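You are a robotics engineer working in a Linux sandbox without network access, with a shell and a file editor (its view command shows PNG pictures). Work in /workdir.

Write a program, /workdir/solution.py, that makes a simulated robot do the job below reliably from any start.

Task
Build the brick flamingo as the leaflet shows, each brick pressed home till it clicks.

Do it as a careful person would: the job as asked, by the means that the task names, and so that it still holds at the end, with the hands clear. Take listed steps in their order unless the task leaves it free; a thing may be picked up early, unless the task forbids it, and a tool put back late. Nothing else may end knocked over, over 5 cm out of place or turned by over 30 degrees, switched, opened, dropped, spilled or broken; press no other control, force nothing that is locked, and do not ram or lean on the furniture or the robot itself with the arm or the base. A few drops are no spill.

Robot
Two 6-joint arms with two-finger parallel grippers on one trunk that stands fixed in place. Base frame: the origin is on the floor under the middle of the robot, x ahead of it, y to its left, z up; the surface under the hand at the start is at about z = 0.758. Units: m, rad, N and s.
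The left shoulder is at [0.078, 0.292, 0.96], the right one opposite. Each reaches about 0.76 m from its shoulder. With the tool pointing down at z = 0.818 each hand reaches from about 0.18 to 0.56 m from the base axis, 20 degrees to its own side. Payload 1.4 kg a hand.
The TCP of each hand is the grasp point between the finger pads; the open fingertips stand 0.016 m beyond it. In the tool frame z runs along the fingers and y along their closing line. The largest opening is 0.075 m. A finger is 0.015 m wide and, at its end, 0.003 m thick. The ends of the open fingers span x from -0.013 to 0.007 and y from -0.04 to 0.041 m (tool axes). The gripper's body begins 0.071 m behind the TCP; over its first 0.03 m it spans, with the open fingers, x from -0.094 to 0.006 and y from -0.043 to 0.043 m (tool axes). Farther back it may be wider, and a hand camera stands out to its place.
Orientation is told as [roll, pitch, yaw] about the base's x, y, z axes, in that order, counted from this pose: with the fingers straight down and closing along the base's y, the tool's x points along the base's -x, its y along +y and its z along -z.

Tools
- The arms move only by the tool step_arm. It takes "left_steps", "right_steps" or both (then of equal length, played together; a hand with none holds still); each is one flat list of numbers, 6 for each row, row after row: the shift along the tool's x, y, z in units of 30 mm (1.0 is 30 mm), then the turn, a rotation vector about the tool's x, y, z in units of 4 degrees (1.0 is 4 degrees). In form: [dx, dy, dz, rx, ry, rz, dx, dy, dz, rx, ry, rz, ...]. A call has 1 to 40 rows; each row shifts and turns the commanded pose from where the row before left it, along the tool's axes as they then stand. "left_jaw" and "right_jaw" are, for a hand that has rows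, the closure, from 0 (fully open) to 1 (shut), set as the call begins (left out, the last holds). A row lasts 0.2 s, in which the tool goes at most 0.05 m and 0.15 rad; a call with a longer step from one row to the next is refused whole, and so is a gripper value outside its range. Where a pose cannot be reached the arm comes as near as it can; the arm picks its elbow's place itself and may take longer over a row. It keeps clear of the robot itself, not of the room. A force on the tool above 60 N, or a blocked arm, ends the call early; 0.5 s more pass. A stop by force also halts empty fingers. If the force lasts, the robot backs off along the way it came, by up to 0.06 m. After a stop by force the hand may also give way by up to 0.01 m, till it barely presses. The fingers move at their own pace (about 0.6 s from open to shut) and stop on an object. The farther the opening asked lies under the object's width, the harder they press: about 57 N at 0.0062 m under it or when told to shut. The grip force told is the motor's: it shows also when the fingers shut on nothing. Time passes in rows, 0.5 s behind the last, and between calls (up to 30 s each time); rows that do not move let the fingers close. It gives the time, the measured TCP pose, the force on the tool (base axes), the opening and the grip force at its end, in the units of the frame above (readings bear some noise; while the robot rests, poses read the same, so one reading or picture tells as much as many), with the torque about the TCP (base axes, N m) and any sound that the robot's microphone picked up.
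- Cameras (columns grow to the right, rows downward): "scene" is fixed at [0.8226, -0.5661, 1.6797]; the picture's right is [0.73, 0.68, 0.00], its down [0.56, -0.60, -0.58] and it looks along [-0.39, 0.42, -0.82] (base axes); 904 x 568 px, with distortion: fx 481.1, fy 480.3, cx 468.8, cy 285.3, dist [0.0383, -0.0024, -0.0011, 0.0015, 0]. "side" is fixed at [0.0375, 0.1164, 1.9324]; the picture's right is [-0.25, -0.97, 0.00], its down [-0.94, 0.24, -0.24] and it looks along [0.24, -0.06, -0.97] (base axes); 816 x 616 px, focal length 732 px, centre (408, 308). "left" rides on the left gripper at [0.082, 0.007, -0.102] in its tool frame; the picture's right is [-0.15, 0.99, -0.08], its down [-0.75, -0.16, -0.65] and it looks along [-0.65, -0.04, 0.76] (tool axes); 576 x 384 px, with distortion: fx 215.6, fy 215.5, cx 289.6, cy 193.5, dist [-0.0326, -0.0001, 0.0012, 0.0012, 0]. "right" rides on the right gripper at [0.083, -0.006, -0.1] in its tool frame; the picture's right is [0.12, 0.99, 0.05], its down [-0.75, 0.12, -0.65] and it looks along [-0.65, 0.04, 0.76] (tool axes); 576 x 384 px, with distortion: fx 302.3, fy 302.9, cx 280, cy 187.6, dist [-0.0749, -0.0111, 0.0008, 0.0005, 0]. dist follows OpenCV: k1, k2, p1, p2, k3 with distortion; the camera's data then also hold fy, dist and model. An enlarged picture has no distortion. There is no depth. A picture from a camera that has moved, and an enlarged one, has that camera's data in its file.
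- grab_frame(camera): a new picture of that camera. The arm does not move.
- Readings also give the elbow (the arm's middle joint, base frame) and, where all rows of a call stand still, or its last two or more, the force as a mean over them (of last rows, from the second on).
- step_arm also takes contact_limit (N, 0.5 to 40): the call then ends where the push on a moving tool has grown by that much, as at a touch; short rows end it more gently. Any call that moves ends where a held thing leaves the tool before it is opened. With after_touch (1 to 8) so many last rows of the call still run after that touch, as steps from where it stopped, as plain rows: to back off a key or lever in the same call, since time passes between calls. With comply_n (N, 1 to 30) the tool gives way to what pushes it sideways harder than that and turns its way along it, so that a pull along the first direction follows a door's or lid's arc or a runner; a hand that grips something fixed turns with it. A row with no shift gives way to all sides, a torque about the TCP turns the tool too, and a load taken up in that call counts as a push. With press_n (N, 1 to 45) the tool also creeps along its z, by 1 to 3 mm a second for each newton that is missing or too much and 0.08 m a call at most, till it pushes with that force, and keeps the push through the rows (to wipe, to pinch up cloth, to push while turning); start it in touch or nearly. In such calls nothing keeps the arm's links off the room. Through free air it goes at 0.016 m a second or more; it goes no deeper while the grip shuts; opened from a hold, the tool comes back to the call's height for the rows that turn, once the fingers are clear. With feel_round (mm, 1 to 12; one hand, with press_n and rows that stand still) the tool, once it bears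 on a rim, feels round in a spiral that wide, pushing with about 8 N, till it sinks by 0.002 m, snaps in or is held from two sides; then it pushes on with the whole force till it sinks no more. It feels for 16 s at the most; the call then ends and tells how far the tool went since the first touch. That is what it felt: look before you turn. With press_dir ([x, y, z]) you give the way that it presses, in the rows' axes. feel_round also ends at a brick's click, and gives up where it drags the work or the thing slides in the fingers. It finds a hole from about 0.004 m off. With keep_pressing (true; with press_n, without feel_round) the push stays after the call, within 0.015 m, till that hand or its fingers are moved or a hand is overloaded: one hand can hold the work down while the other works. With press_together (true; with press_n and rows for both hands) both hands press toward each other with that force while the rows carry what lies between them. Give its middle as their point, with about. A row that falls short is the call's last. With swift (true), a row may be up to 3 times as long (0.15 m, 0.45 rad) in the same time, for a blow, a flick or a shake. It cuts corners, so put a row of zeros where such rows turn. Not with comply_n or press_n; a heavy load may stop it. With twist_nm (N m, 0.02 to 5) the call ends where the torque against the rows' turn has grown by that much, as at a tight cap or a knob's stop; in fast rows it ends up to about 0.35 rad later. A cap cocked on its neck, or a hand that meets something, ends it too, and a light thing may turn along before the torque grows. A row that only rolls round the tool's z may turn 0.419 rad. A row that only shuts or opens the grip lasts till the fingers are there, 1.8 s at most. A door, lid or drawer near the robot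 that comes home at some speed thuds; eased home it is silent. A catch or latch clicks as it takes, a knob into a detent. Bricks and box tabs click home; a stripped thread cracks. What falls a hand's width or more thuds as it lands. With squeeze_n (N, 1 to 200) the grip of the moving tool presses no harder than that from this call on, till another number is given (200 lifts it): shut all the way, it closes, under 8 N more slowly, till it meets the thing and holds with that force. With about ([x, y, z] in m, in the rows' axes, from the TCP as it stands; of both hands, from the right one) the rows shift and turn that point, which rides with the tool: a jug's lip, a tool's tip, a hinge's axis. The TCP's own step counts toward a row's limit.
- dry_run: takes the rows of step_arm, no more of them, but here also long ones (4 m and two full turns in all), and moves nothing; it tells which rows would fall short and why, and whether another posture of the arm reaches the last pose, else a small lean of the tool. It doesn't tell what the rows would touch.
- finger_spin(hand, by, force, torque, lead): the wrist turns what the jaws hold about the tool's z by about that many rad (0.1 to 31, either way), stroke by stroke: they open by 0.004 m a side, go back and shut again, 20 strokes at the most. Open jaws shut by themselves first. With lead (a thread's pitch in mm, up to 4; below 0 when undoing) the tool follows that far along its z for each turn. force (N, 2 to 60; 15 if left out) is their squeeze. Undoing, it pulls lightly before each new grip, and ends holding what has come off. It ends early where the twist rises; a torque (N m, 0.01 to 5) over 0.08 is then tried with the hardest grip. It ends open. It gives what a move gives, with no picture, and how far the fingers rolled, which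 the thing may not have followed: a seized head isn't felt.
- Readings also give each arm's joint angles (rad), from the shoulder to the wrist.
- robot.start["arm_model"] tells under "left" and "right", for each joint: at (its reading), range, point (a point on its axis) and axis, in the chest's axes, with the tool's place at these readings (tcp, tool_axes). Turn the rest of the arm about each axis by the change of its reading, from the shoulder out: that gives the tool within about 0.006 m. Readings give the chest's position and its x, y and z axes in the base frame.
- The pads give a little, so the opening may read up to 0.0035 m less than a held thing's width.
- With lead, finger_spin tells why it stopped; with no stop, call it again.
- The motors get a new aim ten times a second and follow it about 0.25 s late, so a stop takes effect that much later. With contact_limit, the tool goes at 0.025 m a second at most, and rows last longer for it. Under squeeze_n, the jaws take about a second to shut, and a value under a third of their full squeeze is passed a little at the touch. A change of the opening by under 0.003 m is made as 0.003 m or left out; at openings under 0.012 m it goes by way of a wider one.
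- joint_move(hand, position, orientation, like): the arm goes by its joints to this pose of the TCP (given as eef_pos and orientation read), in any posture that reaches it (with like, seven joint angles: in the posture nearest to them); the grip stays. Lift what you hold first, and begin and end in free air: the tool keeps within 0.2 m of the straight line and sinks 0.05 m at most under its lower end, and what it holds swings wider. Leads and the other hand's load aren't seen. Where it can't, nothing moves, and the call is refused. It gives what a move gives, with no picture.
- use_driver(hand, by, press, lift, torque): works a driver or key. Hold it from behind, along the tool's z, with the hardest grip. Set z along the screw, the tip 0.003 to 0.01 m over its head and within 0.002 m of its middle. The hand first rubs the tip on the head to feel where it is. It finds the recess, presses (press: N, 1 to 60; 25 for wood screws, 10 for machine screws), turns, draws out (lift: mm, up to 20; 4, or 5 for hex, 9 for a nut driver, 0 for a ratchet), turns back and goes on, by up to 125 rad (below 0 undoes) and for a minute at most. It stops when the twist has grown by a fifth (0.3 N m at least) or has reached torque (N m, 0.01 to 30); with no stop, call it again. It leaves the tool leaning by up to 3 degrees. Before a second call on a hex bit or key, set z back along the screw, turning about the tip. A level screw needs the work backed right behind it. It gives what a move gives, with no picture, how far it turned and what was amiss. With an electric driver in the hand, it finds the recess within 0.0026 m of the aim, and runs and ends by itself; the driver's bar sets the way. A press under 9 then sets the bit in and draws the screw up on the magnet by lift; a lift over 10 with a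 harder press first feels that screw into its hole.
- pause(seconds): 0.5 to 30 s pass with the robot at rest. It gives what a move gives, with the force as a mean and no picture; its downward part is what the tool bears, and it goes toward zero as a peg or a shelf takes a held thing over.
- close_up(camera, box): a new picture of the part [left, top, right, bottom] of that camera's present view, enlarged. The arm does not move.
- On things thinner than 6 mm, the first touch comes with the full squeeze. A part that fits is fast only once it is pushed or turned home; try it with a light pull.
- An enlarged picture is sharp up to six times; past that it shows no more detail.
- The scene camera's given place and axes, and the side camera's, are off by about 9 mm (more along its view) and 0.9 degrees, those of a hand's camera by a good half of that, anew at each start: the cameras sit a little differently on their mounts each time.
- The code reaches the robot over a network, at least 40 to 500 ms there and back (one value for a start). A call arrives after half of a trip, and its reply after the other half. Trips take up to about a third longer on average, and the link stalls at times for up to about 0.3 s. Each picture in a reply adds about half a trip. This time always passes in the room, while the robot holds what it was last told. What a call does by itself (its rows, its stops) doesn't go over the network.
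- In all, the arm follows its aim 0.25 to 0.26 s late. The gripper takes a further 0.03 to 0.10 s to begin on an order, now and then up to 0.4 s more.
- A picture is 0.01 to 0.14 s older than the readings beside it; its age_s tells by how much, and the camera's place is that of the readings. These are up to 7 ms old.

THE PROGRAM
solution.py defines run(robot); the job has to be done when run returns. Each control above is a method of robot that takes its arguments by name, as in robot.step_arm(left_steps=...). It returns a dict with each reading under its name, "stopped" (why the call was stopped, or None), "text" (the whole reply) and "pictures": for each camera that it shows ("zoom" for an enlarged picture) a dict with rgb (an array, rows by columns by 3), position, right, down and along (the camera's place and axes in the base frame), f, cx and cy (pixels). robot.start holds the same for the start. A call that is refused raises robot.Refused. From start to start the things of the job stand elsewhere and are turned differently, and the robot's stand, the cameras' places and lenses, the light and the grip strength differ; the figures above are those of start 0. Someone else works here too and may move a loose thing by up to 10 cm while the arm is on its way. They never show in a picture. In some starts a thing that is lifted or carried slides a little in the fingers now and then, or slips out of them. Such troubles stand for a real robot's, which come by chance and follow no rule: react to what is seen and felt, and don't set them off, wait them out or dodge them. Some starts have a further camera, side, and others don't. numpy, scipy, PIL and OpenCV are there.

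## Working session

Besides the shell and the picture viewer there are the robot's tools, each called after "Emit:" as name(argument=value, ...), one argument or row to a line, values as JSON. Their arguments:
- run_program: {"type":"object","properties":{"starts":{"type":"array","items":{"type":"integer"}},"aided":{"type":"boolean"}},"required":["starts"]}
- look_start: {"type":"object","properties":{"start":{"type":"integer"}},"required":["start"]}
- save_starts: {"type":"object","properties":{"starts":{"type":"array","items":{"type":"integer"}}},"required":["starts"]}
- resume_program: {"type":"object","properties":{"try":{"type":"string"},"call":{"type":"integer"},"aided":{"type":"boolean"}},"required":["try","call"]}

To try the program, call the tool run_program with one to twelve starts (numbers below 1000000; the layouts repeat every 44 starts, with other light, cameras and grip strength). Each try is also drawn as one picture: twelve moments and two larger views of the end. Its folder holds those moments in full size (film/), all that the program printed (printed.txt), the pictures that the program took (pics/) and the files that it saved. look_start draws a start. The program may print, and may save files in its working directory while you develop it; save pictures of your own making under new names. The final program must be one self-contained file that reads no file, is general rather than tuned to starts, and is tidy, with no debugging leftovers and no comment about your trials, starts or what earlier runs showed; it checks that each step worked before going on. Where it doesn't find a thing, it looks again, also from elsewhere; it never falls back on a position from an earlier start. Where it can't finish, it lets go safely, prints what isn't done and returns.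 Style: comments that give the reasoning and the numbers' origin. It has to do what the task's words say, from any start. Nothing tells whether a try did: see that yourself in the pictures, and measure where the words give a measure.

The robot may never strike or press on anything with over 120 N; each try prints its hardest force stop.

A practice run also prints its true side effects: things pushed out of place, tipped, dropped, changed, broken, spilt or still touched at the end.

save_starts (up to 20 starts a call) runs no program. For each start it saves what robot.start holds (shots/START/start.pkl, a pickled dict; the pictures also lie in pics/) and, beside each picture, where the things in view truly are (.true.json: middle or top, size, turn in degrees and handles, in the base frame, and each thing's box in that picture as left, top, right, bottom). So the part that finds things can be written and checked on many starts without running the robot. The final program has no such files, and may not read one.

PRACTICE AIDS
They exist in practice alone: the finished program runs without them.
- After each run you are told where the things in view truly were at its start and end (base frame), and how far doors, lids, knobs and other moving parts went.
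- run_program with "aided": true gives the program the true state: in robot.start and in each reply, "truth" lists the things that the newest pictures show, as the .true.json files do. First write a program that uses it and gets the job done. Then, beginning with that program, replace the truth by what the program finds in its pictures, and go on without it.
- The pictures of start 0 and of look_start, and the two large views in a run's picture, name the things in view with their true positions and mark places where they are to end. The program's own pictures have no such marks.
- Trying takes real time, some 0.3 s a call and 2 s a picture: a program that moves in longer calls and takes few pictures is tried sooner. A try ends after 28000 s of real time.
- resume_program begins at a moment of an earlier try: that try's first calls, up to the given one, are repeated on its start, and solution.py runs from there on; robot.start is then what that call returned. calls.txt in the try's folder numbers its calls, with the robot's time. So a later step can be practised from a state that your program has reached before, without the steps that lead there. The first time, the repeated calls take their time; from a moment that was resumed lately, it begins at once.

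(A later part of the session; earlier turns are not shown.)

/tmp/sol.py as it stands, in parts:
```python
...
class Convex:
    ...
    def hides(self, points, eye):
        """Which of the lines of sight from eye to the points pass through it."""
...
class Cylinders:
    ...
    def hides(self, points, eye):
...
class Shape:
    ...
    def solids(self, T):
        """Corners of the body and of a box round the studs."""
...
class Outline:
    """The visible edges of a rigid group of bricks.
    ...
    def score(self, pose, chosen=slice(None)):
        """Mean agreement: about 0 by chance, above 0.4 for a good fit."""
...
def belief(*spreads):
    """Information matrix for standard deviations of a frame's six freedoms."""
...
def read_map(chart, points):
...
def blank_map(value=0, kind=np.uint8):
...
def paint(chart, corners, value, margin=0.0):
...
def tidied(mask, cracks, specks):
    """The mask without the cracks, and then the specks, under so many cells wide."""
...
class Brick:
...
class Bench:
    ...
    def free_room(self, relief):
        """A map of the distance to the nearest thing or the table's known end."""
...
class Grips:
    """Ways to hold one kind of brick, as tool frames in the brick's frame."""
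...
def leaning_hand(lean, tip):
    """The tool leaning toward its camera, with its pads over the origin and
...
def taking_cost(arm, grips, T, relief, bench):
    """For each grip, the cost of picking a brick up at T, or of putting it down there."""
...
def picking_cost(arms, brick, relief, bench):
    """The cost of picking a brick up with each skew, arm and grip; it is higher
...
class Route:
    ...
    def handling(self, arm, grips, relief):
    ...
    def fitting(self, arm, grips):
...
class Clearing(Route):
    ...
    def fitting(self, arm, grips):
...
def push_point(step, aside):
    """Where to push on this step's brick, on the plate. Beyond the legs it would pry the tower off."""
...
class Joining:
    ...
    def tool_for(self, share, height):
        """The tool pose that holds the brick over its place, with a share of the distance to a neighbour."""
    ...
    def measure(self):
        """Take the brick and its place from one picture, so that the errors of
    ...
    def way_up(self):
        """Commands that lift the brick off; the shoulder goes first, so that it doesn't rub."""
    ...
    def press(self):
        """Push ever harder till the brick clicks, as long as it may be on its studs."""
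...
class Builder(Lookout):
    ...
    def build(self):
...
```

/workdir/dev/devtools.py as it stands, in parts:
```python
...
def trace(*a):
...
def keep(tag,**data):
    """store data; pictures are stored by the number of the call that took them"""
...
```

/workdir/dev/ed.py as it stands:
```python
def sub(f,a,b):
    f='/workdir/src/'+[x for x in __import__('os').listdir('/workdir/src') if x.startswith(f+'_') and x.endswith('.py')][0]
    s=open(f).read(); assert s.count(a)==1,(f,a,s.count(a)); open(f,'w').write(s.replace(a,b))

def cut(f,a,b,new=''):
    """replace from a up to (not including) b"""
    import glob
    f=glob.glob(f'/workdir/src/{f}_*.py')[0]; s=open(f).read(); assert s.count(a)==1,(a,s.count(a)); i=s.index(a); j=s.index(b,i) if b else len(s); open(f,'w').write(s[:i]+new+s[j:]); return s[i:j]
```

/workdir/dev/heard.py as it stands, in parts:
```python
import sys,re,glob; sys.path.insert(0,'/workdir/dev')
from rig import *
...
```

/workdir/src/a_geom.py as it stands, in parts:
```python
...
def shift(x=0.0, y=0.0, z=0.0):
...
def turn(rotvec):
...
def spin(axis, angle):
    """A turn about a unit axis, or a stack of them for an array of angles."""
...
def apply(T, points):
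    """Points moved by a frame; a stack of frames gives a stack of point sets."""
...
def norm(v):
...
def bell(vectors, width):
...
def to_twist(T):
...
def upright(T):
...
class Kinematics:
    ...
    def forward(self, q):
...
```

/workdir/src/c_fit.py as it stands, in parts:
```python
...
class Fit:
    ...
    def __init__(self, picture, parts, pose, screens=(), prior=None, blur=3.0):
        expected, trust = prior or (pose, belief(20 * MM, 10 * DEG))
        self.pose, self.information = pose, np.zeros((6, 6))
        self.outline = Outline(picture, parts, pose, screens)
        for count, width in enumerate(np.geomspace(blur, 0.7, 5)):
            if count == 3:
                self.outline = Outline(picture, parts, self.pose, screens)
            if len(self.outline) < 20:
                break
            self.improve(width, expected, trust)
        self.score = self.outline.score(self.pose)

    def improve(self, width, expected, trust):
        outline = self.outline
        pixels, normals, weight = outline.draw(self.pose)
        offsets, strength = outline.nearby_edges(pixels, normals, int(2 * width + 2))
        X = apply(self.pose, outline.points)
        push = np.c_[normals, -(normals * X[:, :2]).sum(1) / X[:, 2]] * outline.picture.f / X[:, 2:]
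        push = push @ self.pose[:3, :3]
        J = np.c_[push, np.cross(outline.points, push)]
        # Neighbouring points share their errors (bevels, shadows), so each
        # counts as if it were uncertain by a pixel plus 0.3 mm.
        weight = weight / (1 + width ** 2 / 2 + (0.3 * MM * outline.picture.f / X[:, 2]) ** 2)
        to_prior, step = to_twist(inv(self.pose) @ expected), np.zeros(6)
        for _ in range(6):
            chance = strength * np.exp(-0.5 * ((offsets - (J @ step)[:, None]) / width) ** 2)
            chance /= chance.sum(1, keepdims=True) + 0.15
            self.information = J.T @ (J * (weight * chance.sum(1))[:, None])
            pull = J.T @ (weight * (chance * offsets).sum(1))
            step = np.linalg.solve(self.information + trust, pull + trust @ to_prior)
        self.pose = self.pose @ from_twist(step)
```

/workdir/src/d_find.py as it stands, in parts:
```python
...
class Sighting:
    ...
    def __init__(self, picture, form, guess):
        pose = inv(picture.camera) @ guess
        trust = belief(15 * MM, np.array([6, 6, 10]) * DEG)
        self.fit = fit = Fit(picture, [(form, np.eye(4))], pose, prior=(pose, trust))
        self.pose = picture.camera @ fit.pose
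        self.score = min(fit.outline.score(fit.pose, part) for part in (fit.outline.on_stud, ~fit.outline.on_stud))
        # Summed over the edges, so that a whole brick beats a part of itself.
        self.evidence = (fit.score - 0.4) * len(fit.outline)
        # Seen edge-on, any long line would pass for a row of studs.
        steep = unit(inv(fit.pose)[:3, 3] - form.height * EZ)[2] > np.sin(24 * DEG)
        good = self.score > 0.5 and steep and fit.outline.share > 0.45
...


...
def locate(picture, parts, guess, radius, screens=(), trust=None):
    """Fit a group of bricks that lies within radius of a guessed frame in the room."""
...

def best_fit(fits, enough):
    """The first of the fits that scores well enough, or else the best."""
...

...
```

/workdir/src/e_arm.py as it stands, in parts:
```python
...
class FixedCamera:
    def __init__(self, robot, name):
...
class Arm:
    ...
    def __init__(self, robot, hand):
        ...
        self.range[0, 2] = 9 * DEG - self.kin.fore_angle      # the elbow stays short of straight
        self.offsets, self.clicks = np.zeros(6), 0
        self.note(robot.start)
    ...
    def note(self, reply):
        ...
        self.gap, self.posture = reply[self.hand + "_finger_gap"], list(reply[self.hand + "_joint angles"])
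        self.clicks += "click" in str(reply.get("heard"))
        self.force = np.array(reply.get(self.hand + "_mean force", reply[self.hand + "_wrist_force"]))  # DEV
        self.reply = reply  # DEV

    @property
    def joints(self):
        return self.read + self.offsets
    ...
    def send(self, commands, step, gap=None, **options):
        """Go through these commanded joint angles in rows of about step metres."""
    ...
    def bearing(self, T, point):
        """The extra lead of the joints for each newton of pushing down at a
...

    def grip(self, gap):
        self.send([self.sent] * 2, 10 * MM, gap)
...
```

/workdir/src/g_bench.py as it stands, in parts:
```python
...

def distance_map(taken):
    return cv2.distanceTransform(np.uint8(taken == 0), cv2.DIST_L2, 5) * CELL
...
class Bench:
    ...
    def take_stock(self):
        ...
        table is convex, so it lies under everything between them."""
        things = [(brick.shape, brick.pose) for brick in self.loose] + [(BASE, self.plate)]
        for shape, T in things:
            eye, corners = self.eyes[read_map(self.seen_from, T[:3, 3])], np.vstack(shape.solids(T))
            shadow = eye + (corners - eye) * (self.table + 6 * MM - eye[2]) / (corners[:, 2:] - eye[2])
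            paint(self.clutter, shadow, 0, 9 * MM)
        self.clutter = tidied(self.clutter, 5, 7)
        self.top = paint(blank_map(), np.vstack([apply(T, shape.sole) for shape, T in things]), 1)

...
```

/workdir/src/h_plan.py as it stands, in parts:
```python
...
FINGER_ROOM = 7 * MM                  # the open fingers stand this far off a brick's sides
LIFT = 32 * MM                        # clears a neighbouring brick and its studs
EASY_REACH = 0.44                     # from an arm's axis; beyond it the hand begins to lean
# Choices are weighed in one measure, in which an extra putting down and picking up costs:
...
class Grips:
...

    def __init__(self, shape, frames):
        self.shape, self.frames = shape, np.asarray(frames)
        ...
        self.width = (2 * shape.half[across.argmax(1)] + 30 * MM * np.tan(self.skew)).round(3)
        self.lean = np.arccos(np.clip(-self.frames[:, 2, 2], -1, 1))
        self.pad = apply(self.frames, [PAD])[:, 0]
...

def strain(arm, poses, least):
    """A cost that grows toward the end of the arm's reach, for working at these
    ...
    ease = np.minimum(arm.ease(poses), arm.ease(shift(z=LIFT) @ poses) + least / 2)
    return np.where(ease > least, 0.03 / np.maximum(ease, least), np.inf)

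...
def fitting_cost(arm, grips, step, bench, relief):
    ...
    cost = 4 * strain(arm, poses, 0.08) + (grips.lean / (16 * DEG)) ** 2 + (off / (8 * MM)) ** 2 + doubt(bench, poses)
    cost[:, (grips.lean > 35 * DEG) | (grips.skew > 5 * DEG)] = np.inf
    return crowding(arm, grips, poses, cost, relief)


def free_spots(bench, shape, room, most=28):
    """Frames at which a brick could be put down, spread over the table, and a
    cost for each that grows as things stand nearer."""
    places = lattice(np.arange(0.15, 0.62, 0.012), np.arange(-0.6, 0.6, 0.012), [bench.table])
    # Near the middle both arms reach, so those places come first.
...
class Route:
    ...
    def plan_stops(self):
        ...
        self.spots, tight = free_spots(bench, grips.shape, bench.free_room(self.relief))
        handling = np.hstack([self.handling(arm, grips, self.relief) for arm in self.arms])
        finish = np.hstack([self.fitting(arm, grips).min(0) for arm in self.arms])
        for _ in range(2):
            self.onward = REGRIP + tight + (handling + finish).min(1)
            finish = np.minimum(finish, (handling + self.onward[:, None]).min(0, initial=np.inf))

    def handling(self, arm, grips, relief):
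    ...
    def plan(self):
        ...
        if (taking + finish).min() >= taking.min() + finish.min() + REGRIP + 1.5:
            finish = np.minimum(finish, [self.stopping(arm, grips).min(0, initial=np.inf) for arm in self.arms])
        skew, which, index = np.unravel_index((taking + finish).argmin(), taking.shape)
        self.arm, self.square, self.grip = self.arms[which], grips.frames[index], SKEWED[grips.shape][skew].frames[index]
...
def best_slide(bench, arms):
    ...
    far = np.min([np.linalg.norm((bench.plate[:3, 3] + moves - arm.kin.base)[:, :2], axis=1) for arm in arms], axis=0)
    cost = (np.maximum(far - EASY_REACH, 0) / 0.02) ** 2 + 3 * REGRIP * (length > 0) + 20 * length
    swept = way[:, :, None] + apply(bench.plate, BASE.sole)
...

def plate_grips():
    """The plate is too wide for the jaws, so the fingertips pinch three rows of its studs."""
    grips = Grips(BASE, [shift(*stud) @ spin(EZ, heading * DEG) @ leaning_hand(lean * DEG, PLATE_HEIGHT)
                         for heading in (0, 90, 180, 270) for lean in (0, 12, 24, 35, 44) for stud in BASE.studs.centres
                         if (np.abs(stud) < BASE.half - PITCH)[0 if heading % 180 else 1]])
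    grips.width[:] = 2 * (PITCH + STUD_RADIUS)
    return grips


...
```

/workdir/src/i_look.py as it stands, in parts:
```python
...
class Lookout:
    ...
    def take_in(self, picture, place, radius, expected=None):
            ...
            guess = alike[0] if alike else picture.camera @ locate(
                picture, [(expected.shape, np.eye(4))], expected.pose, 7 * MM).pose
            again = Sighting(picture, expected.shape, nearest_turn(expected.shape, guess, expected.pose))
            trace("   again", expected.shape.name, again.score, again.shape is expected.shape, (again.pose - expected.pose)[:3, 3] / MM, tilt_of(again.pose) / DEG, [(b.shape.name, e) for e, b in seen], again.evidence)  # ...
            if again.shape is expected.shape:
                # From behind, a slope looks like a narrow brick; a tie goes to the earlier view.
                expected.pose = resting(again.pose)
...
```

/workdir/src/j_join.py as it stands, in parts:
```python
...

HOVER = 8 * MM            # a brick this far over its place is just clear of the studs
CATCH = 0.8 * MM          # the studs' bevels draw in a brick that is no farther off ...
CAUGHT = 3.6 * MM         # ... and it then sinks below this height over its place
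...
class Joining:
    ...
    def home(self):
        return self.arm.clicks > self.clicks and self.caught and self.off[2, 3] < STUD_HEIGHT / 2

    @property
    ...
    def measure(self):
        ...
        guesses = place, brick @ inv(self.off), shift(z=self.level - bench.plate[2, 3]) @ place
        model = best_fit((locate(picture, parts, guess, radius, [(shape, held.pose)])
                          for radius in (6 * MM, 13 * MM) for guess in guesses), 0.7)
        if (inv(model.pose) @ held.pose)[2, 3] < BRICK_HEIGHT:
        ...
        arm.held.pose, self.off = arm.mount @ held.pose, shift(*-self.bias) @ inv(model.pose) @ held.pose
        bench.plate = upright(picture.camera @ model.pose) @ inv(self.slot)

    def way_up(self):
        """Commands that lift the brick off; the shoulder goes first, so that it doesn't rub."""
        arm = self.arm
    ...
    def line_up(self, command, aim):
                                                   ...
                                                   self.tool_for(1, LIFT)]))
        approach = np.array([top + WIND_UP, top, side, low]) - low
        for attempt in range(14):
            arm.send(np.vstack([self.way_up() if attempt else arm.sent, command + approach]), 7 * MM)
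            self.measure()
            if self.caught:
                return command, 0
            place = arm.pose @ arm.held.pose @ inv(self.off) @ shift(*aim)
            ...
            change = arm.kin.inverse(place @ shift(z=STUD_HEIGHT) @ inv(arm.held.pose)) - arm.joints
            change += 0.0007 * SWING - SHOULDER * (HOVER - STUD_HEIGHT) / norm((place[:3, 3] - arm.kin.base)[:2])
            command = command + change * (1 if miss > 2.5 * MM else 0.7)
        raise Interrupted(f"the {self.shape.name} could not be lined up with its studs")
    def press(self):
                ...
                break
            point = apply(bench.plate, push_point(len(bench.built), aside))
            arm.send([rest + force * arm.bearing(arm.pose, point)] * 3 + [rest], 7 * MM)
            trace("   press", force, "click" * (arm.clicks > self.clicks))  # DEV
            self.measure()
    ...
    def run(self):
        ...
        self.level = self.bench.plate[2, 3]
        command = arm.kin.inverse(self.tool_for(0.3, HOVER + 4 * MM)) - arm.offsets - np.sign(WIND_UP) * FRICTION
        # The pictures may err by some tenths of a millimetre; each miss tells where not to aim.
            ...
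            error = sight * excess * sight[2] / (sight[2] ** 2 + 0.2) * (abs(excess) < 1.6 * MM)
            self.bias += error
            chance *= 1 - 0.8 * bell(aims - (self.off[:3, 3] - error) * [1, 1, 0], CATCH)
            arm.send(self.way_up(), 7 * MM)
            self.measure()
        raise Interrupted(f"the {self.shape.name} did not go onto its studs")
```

```bash
cd /workdir && cat > /tmp/e.py <<'E'
import sys; sys.path.insert(0,'/workdir/dev')
from ed import *
# ---- fits
sub('c','''        self.score = self.outline.score(self.pose)
''','''        self.score = self.outline.score(self.pose)
        # Summed over the edges, so that a whole brick beats a part of itself.
        self.evidence = (self.score - 0.4) * len(self.outline)
''')
sub('c','''        self.pose, self.information = pose, np.zeros((6, 6))
        self.outline = Outline(picture, parts, pose, screens)
''','''        self.pose, self.outline = pose, Outline(picture, parts, pose, screens)
''')
sub('c','self.information = J.T','information = J.T'); sub('c','solve(self.information','solve(information')
sub('d','''        self.pose = picture.camera @ fit.pose
''','''        self.pose, self.evidence = picture.camera @ fit.pose, fit.evidence
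''')
cut('d','        # Summed over the edges','        # Seen edge-on')
sub('d','''def best_fit(''','''def locate_brick(picture, shape, guess, radius):
    """One stud off, most edges of a long brick still match; so those places are tried, too."""
    parts = [(shape, np.eye(4))]
    fit, most = locate(picture, parts, guess, radius), (shape.build[0] - 1) // 2
    others = [Fit(picture, parts, fit.pose @ shift(studs * PITCH)) for studs in range(-most, most + 1) if studs]
    return max([fit] + [other for other in others if other.score > fit.score], key=lambda option: option.evidence)


def locate_level(picture, parts, guess, radius, screens=()):
    """The same for the model. Held level at first, it can't tip till one layer passes for the next."""
    level = locate(picture, parts, guess, radius, screens, belief(10 * MM, np.array([0.1, 0.1, 5]) * DEG))
    return Fit(picture, parts, level.pose, screens, blur=1.5)


def best_fit(''')
# ---- arm
sub('e','self.offsets, self.clicks = np.zeros(6), 0','self.offsets, self.clicks, self.pops = np.zeros(6), 0, 0')
sub('e','''        self.clicks += "click" in str(reply.get("heard"))
''','''        self.listen(reply)
''')
sub('e','''    @property
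    def joints(self):''','''    def listen(self, reply):
        """A joint clicks as it goes home, and pops as it springs."""
        self.clicks += str(reply.get("heard")).count("click")
        self.pops += str(reply.get("heard")).count("pop")
        if reply.get("heard") and reply["heard"] != "click": trace("   HEARD", reply["heard"])  # DEV

    @property
    def joints(self):''')
sub('e','''    def grip(self, gap):''','''    def push(self, rest, force, point):
        """Press down for a moment, from and back to the command rest. This has to
        fit in one call, as one that ends under a heavy load counts as blocked."""
        deep = rest + force * self.bearing(self.pose, point)
        twist = to_twist(inv(self.told.forward(rest)) @ self.told.forward(deep))
        self.send([rest, deep, deep, deep, rest], max(7 * MM, norm(twist[:3]) / 14, norm(twist[3:]) / 56))

    def grip(self, gap):''')
# ---- bench
sub('g','''        things = [(brick.shape, brick.pose) for brick in self.loose] + [(BASE, self.plate)]
        for shape, T in things:
            eye, corners = self.eyes[read_map(self.seen_from, T[:3, 3])], np.vstack(shape.solids(T))
            shadow = eye + (corners - eye) * (self.table + 6 * MM - eye[2]) / (corners[:, 2:] - eye[2])
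            paint(self.clutter, shadow, 0, 9 * MM)
        self.clutter = tidied(self.clutter, 5, 7)
''','''        things, covered = [(brick.shape, brick.pose) for brick in self.loose] + [(BASE, self.plate)], blank_map()
        for shape, T in things:
            eye, corners = self.eyes[read_map(self.seen_from, T[:3, 3])], np.vstack(shape.solids(T))
            shadow = eye + (corners - eye) * (self.table + 6 * MM - eye[2]) / (corners[:, 2:] - eye[2])
            paint(covered, shadow, 1, 9 * MM)
        rest = tidied(self.clutter & ~covered, 5, 7)
        # A tray's rim runs on where it passes a brick.
        self.clutter = rest | tidied(self.clutter, 5, 3) & on_long_lines(rest, covered)
        paint(self.clutter, apply(self.plate, BASE.corners), 0)
''')
sub('g','''def distance_map(''','''def on_long_lines(mask, unknown):
    """The cells on straight runs of 0.2 m that lie mostly in the mask and otherwise in the unknown."""
    found, half = blank_map(), int(0.1 / CELL)
    for angle in np.arange(0, 180, 2) * DEG:
        end = np.rint(half * np.array([np.cos(angle), np.sin(angle)])).astype(int)
        line = cv2.line(np.zeros((2 * half + 1,) * 2, np.uint8), half - end, half + end, 1)
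        middles = cv2.erode(mask | unknown, line) & (cv2.filter2D(mask, cv2.CV_32F, line / line.sum()) > 0.5)
        found |= cv2.dilate(middles, line)
    return found


def distance_map(''')
# ---- plan
sub('h','''    return np.where(ease > least, 0.03 / np.maximum(ease, least), np.inf)''',
'''    near = least / np.maximum(ease, least / 2)
    return np.where(near < 1.8, 0.03 / least * near + 0.15 * near ** 4, np.inf)''')
sub('h','''def strain(''','''def like_turns(shape):
    """The turns of a brick that make no difference to gripping it."""
    return spin(EZ, np.arange(0, 360, 15) * DEG) if shape.form == "round" else shape.turns


def at_best_turn(shape, costs):
    """For each of a brick's grips, the least cost among those that differ from it by such a turn."""
    count = len(like_turns(shape))
    return np.tile(np.reshape(costs, (len(costs), count, -1)).min(1), count)


def strain(''')
sub('h','''    cost[:, (grips.lean > 35 * DEG) | (grips.skew > 5 * DEG)] = np.inf
''','''    cost[:, (grips.lean > 35 * DEG) | (grips.skew > 5 * DEG)] = np.inf
    # Past the brick, the camera has to see the model close under it.
    corners = np.vstack([apply(T, part.corners) for part, T in FLAMINGO[:step]])
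    for way, index in np.argwhere(np.isfinite(cost)):
        below = apply(inv(slots[way]), corners)
        seen = ~shape.body.hides(below - HOVER * EZ, (grips.frames[index] @ arm.mount)[:3, 3])
        cost[way, index] += (min(below[seen, 2].max(initial=-60 * MM), 0) / (25 * MM)) ** 2
''')
sub('h','''EASY_REACH = 0.44 ''','''HOVER = 8 * MM                        # a brick this far over its place is just clear of the studs
EASY_REACH = 0.44 ''')
sub('j','''HOVER = 8 * MM            # a brick this far over its place is just clear of the studs
''','')
sub('h','''        handling = np.hstack([self.handling(arm, grips, self.relief) for arm in self.arms])
        finish = np.hstack([self.fitting(arm, grips).min(0) for arm in self.arms])
        for _ in range(2):
            self.onward = REGRIP + tight + (handling + finish).min(1)
            finish = np.minimum(finish, (handling + self.onward[:, None]).min(0, initial=np.inf))
''','''        handling = np.stack([self.handling(arm, grips, self.relief) for arm in self.arms], 1)
        finish = np.array([self.fitting(arm, grips).min(0) for arm in self.arms])
        for _ in range(2):
            self.onward = REGRIP + tight + (handling + finish).min((1, 2))
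            stopping = (handling + self.onward[:, None, None]).min(0, initial=np.inf)
            finish = np.minimum(finish, at_best_turn(grips.shape, stopping))
''')
sub('h','''            finish = np.minimum(finish, [self.stopping(arm, grips).min(0, initial=np.inf) for arm in self.arms])
''','''            stopping = [self.stopping(arm, grips).min(0, initial=np.inf) for arm in self.arms]
            finish = np.minimum(finish, at_best_turn(grips.shape, stopping))
''')
sub('h','(np.maximum(far - EASY_REACH, 0) / 0.02) ** 2','(np.maximum(far - EASY_REACH, 0) / 0.026) ** 3')
sub('h','''def plate_grips():''','''def rakes(shape):
    """Ways to hook one fingertip between a brick's studs. Tipped toward that
    finger, the hand can lean more, and so reach farther, than for a grip."""
    hook = shift(*shape.studs.centres.mean(0), shape.height + MM)
    grips = Grips(shape, [hook @ spin(EZ, heading * DEG) @ spin(EX, side * cant * DEG) @ FINGERS_DOWN
                          @ shift(0, side * (RAKE_GAP / 2 + 3 * MM), -16 * MM)
                          for heading in range(0, 360, 10) for side in (1, -1) for cant in (20, 35, 50, 58, 64, 69)])
    grips.width[:] = RAKE_GAP - 2 * FINGER_ROOM
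    return grips


def best_rake(bench, arms, brick):
    """The arm, the hook and the shift with which to draw a brick to where it is
    easier to grip; None if that isn't worth the trouble."""
    relief = bench.relief([brick])

    def trouble(T):
        misses = sum(norm((tried - T)[:3, 3]) < 45 * MM for tried in bench.failed)
        return picking_cost(arms, Brick(brick.shape, T), relief, bench).min() + 3 * misses

    best, hooks = (trouble(brick.pose) - 2 * REGRIP, None), rakes(brick.shape)
    costs = np.array([taking_cost(arm, hooks, brick.pose, relief, bench) for arm in arms])
    which, index = np.unravel_index(costs.argmin(), costs.shape)
    arm, hook, room = arms[which], hooks.frames[index], bench.free_room(relief)
    for heading in spin(EZ, np.arange(0, 360, 20) * DEG):
        way = np.array([shift(*length * heading[:3, 0]) @ brick.pose for length in np.arange(1, 14) * 0.01])
        hooks.frames = inv(brick.pose) @ way @ hook
        along = Grips(brick.shape, hooks.frames, hooks.width[0])
        cost = np.maximum.accumulate(np.maximum(taking_cost(arm, along, brick.pose, relief, bench), costs.min()))
        cost += np.cumsum(read_map(room, apply(way, brick.shape.sole)).min(1) < 2 * MM)
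        for T, so_far in zip(way[3::3], cost[3::3]):
            if so_far < best[0]:
                best = min(best, (so_far + trouble(T), (arm, hook, (T - brick.pose)[:3, 3])), key=lambda option: option[0])
    return best[1]


def plate_grips():''')
sub('h','''        hooks.frames = inv(brick.pose) @ way @ hook
        along = Grips(brick.shape, hooks.frames, hooks.width[0])
''','''        along = Grips(brick.shape, inv(brick.pose) @ way @ hook, hooks.width[0])
''')
sub('h','''    grips = Grips(shape, [hook @ spin(EZ, heading * DEG) @ spin(EX, side * cant * DEG) @ FINGERS_DOWN
                          @ shift(0, side * (RAKE_GAP / 2 + 3 * MM), -16 * MM)
                          for heading in range(0, 360, 10) for side in (1, -1) for cant in (20, 35, 50, 58, 64, 69)])
    grips.width[:] = RAKE_GAP - 2 * FINGER_ROOM
    return grips
''','''    frames = [hook @ spin(EZ, heading * DEG) @ spin(EX, side * cant * DEG) @ FINGERS_DOWN
              @ shift(0, side * (RAKE_GAP / 2 + 3 * MM), -16 * MM)
              for heading in range(0, 360, 10) for side in (1, -1) for cant in (20, 35, 50, 58, 64, 69)]
    return Grips(shape, frames, RAKE_GAP - 2 * FINGER_ROOM)
''')
sub('h','''    grips = Grips(BASE, [shift(*stud) @ spin(EZ, heading * DEG) @ leaning_hand(lean * DEG, PLATE_HEIGHT)
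                         for heading in (0, 90, 180, 270) for lean in (0, 12, 24, 35, 44) for stud in BASE.studs.centres
                         if (np.abs(stud) < BASE.half - PITCH)[0 if heading % 180 else 1]])
    grips.width[:] = 2 * (PITCH + STUD_RADIUS)
    return grips
''','''    frames = [shift(*stud) @ spin(EZ, heading * DEG) @ leaning_hand(lean * DEG, PLATE_HEIGHT)
              for heading in (0, 90, 180, 270) for lean in (0, 12, 24, 35, 44) for stud in BASE.studs.centres
              if (np.abs(stud) < BASE.half - PITCH)[0 if heading % 180 else 1]]
    return Grips(BASE, frames, 2 * (PITCH + STUD_RADIUS))
''')
sub('h','def __init__(self, shape, frames):','def __init__(self, shape, frames, width=None):')
sub('h','''        self.lean = np.arccos(''','''        if width:
            self.width[:] = width
        self.lean = np.arccos(''')
sub('h','''LIFT = 32 * MM  ''','''RAKE_GAP = 40 * MM                    # from this opening on, the gripper's racks are drawn in
LIFT = 32 * MM  ''')
# ---- look
sub('i','''locate(
                picture, [(expected.shape, np.eye(4))], expected.pose, 7 * MM).pose''','''locate_brick(picture, expected.shape, expected.pose, 14 * MM).pose''')
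sub('i','''            if again.shape is expected.shape:
''','''            if again.shape in (expected.shape, None) and again.score > 0.42:
''')
# ---- join
sub('j','''        return self.arm.clicks > self.clicks and self.caught and self.off[2, 3] < STUD_HEIGHT / 2
''','''        return self.sunk and self.arm.clicks > self.clicks

    @property
    def sunk(self):
        return self.caught and self.off[2, 3] < STUD_HEIGHT / 2
''')
sub('j','''        model = best_fit((locate(picture, parts, guess, radius, [(shape, held.pose)])
                          for radius in (6 * MM, 13 * MM) for guess in guesses), 0.7)''',
'''        model = best_fit((find(picture, parts, guess, radius, [(shape, held.pose)]) for radius in (6 * MM, 13 * MM)
                          for guess in guesses for find in (locate_level, locate)), 0.7)''')
sub('j','''        bench.plate = upright(picture.camera @ model.pose) @ inv(self.slot)
''','''        bench.plate = upright(picture.camera @ model.pose) @ inv(self.slot)
        if self.off[2, 3] > 0.65 * STUD_HEIGHT:
            self.clicks = arm.clicks         # any click so far came from another joint
''')
sub('j','''        approach = np.array([top + WIND_UP, top, side, low]) - low
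''','''        approach = np.array([top + WIND_UP, top, side, low]) - low
        # Far out, the shoulder would rise on a straight way down and then lag on the wrong side.
        approach[:, 1] = np.minimum(approach[:, 1], [-0.06, -0.035, -0.012, 0])
''')
sub('j','''            change += 0.0007 * SWING - SHOULDER * (HOVER - STUD_HEIGHT) / norm((place[:3, 3] - arm.kin.base)[:2])
''','''            rise = (HOVER - STUD_HEIGHT) * (2 if self.off[2, 3] < STUD_HEIGHT + 0.5 * MM else 1)    # more if it rests
            change += 0.0007 * SWING - SHOULDER * rise / norm((place[:3, 3] - arm.kin.base)[:2])
''')
sub('j','''            point = apply(bench.plate, push_point(len(bench.built), aside))
            arm.send([rest + force * arm.bearing(arm.pose, point)] * 3 + [rest], 7 * MM)
''','''            arm.push(rest, force, apply(bench.plate, push_point(len(bench.built), aside)))
''')
sub('j','''            if self.caught:
                keep("home"''','''            if self.sunk:
                keep("home"''')
sub('j','''            self.bias += error
            chance *= 1 - 0.8 * bell(aims - (self.off[:3, 3] - error) * [1, 1, 0], CATCH)
            arm.send(self.way_up(), 7 * MM)
            self.measure()
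''','''            chance *= 1 - 0.8 * bell(aims - (self.off[:3, 3] - error) * [1, 1, 0], CATCH)
            arm.send(self.way_up(), 7 * MM)
            self.measure()
            if self.caught:                  # so fast that the model came along
                return self.press()
            self.bias += error
''')
sub('j','self.tool_for(0.3, HOVER + 4 * MM)','self.tool_for(0.3, HOVER + 5 * MM)')
E
python3 /tmp/e.py
```

```text
(no output)
```

```bash
cd /workdir && wc -l src/* && cat src/k_build.py
```

```text
      0 src/__pycache__
    181 src/a_geom.py
    223 src/b_shapes.py
    198 src/c_fit.py
    218 src/d_find.py
    243 src/e_arm.py
     40 src/f_calib.py
    179 src/g_bench.py
    373 src/h_plan.py
      2 src/header.txt
    215 src/i_look.py
    182 src/j_join.py
    328 src/k_build.py
   2382 totalwc: src/__pycache__: Is a directory
```

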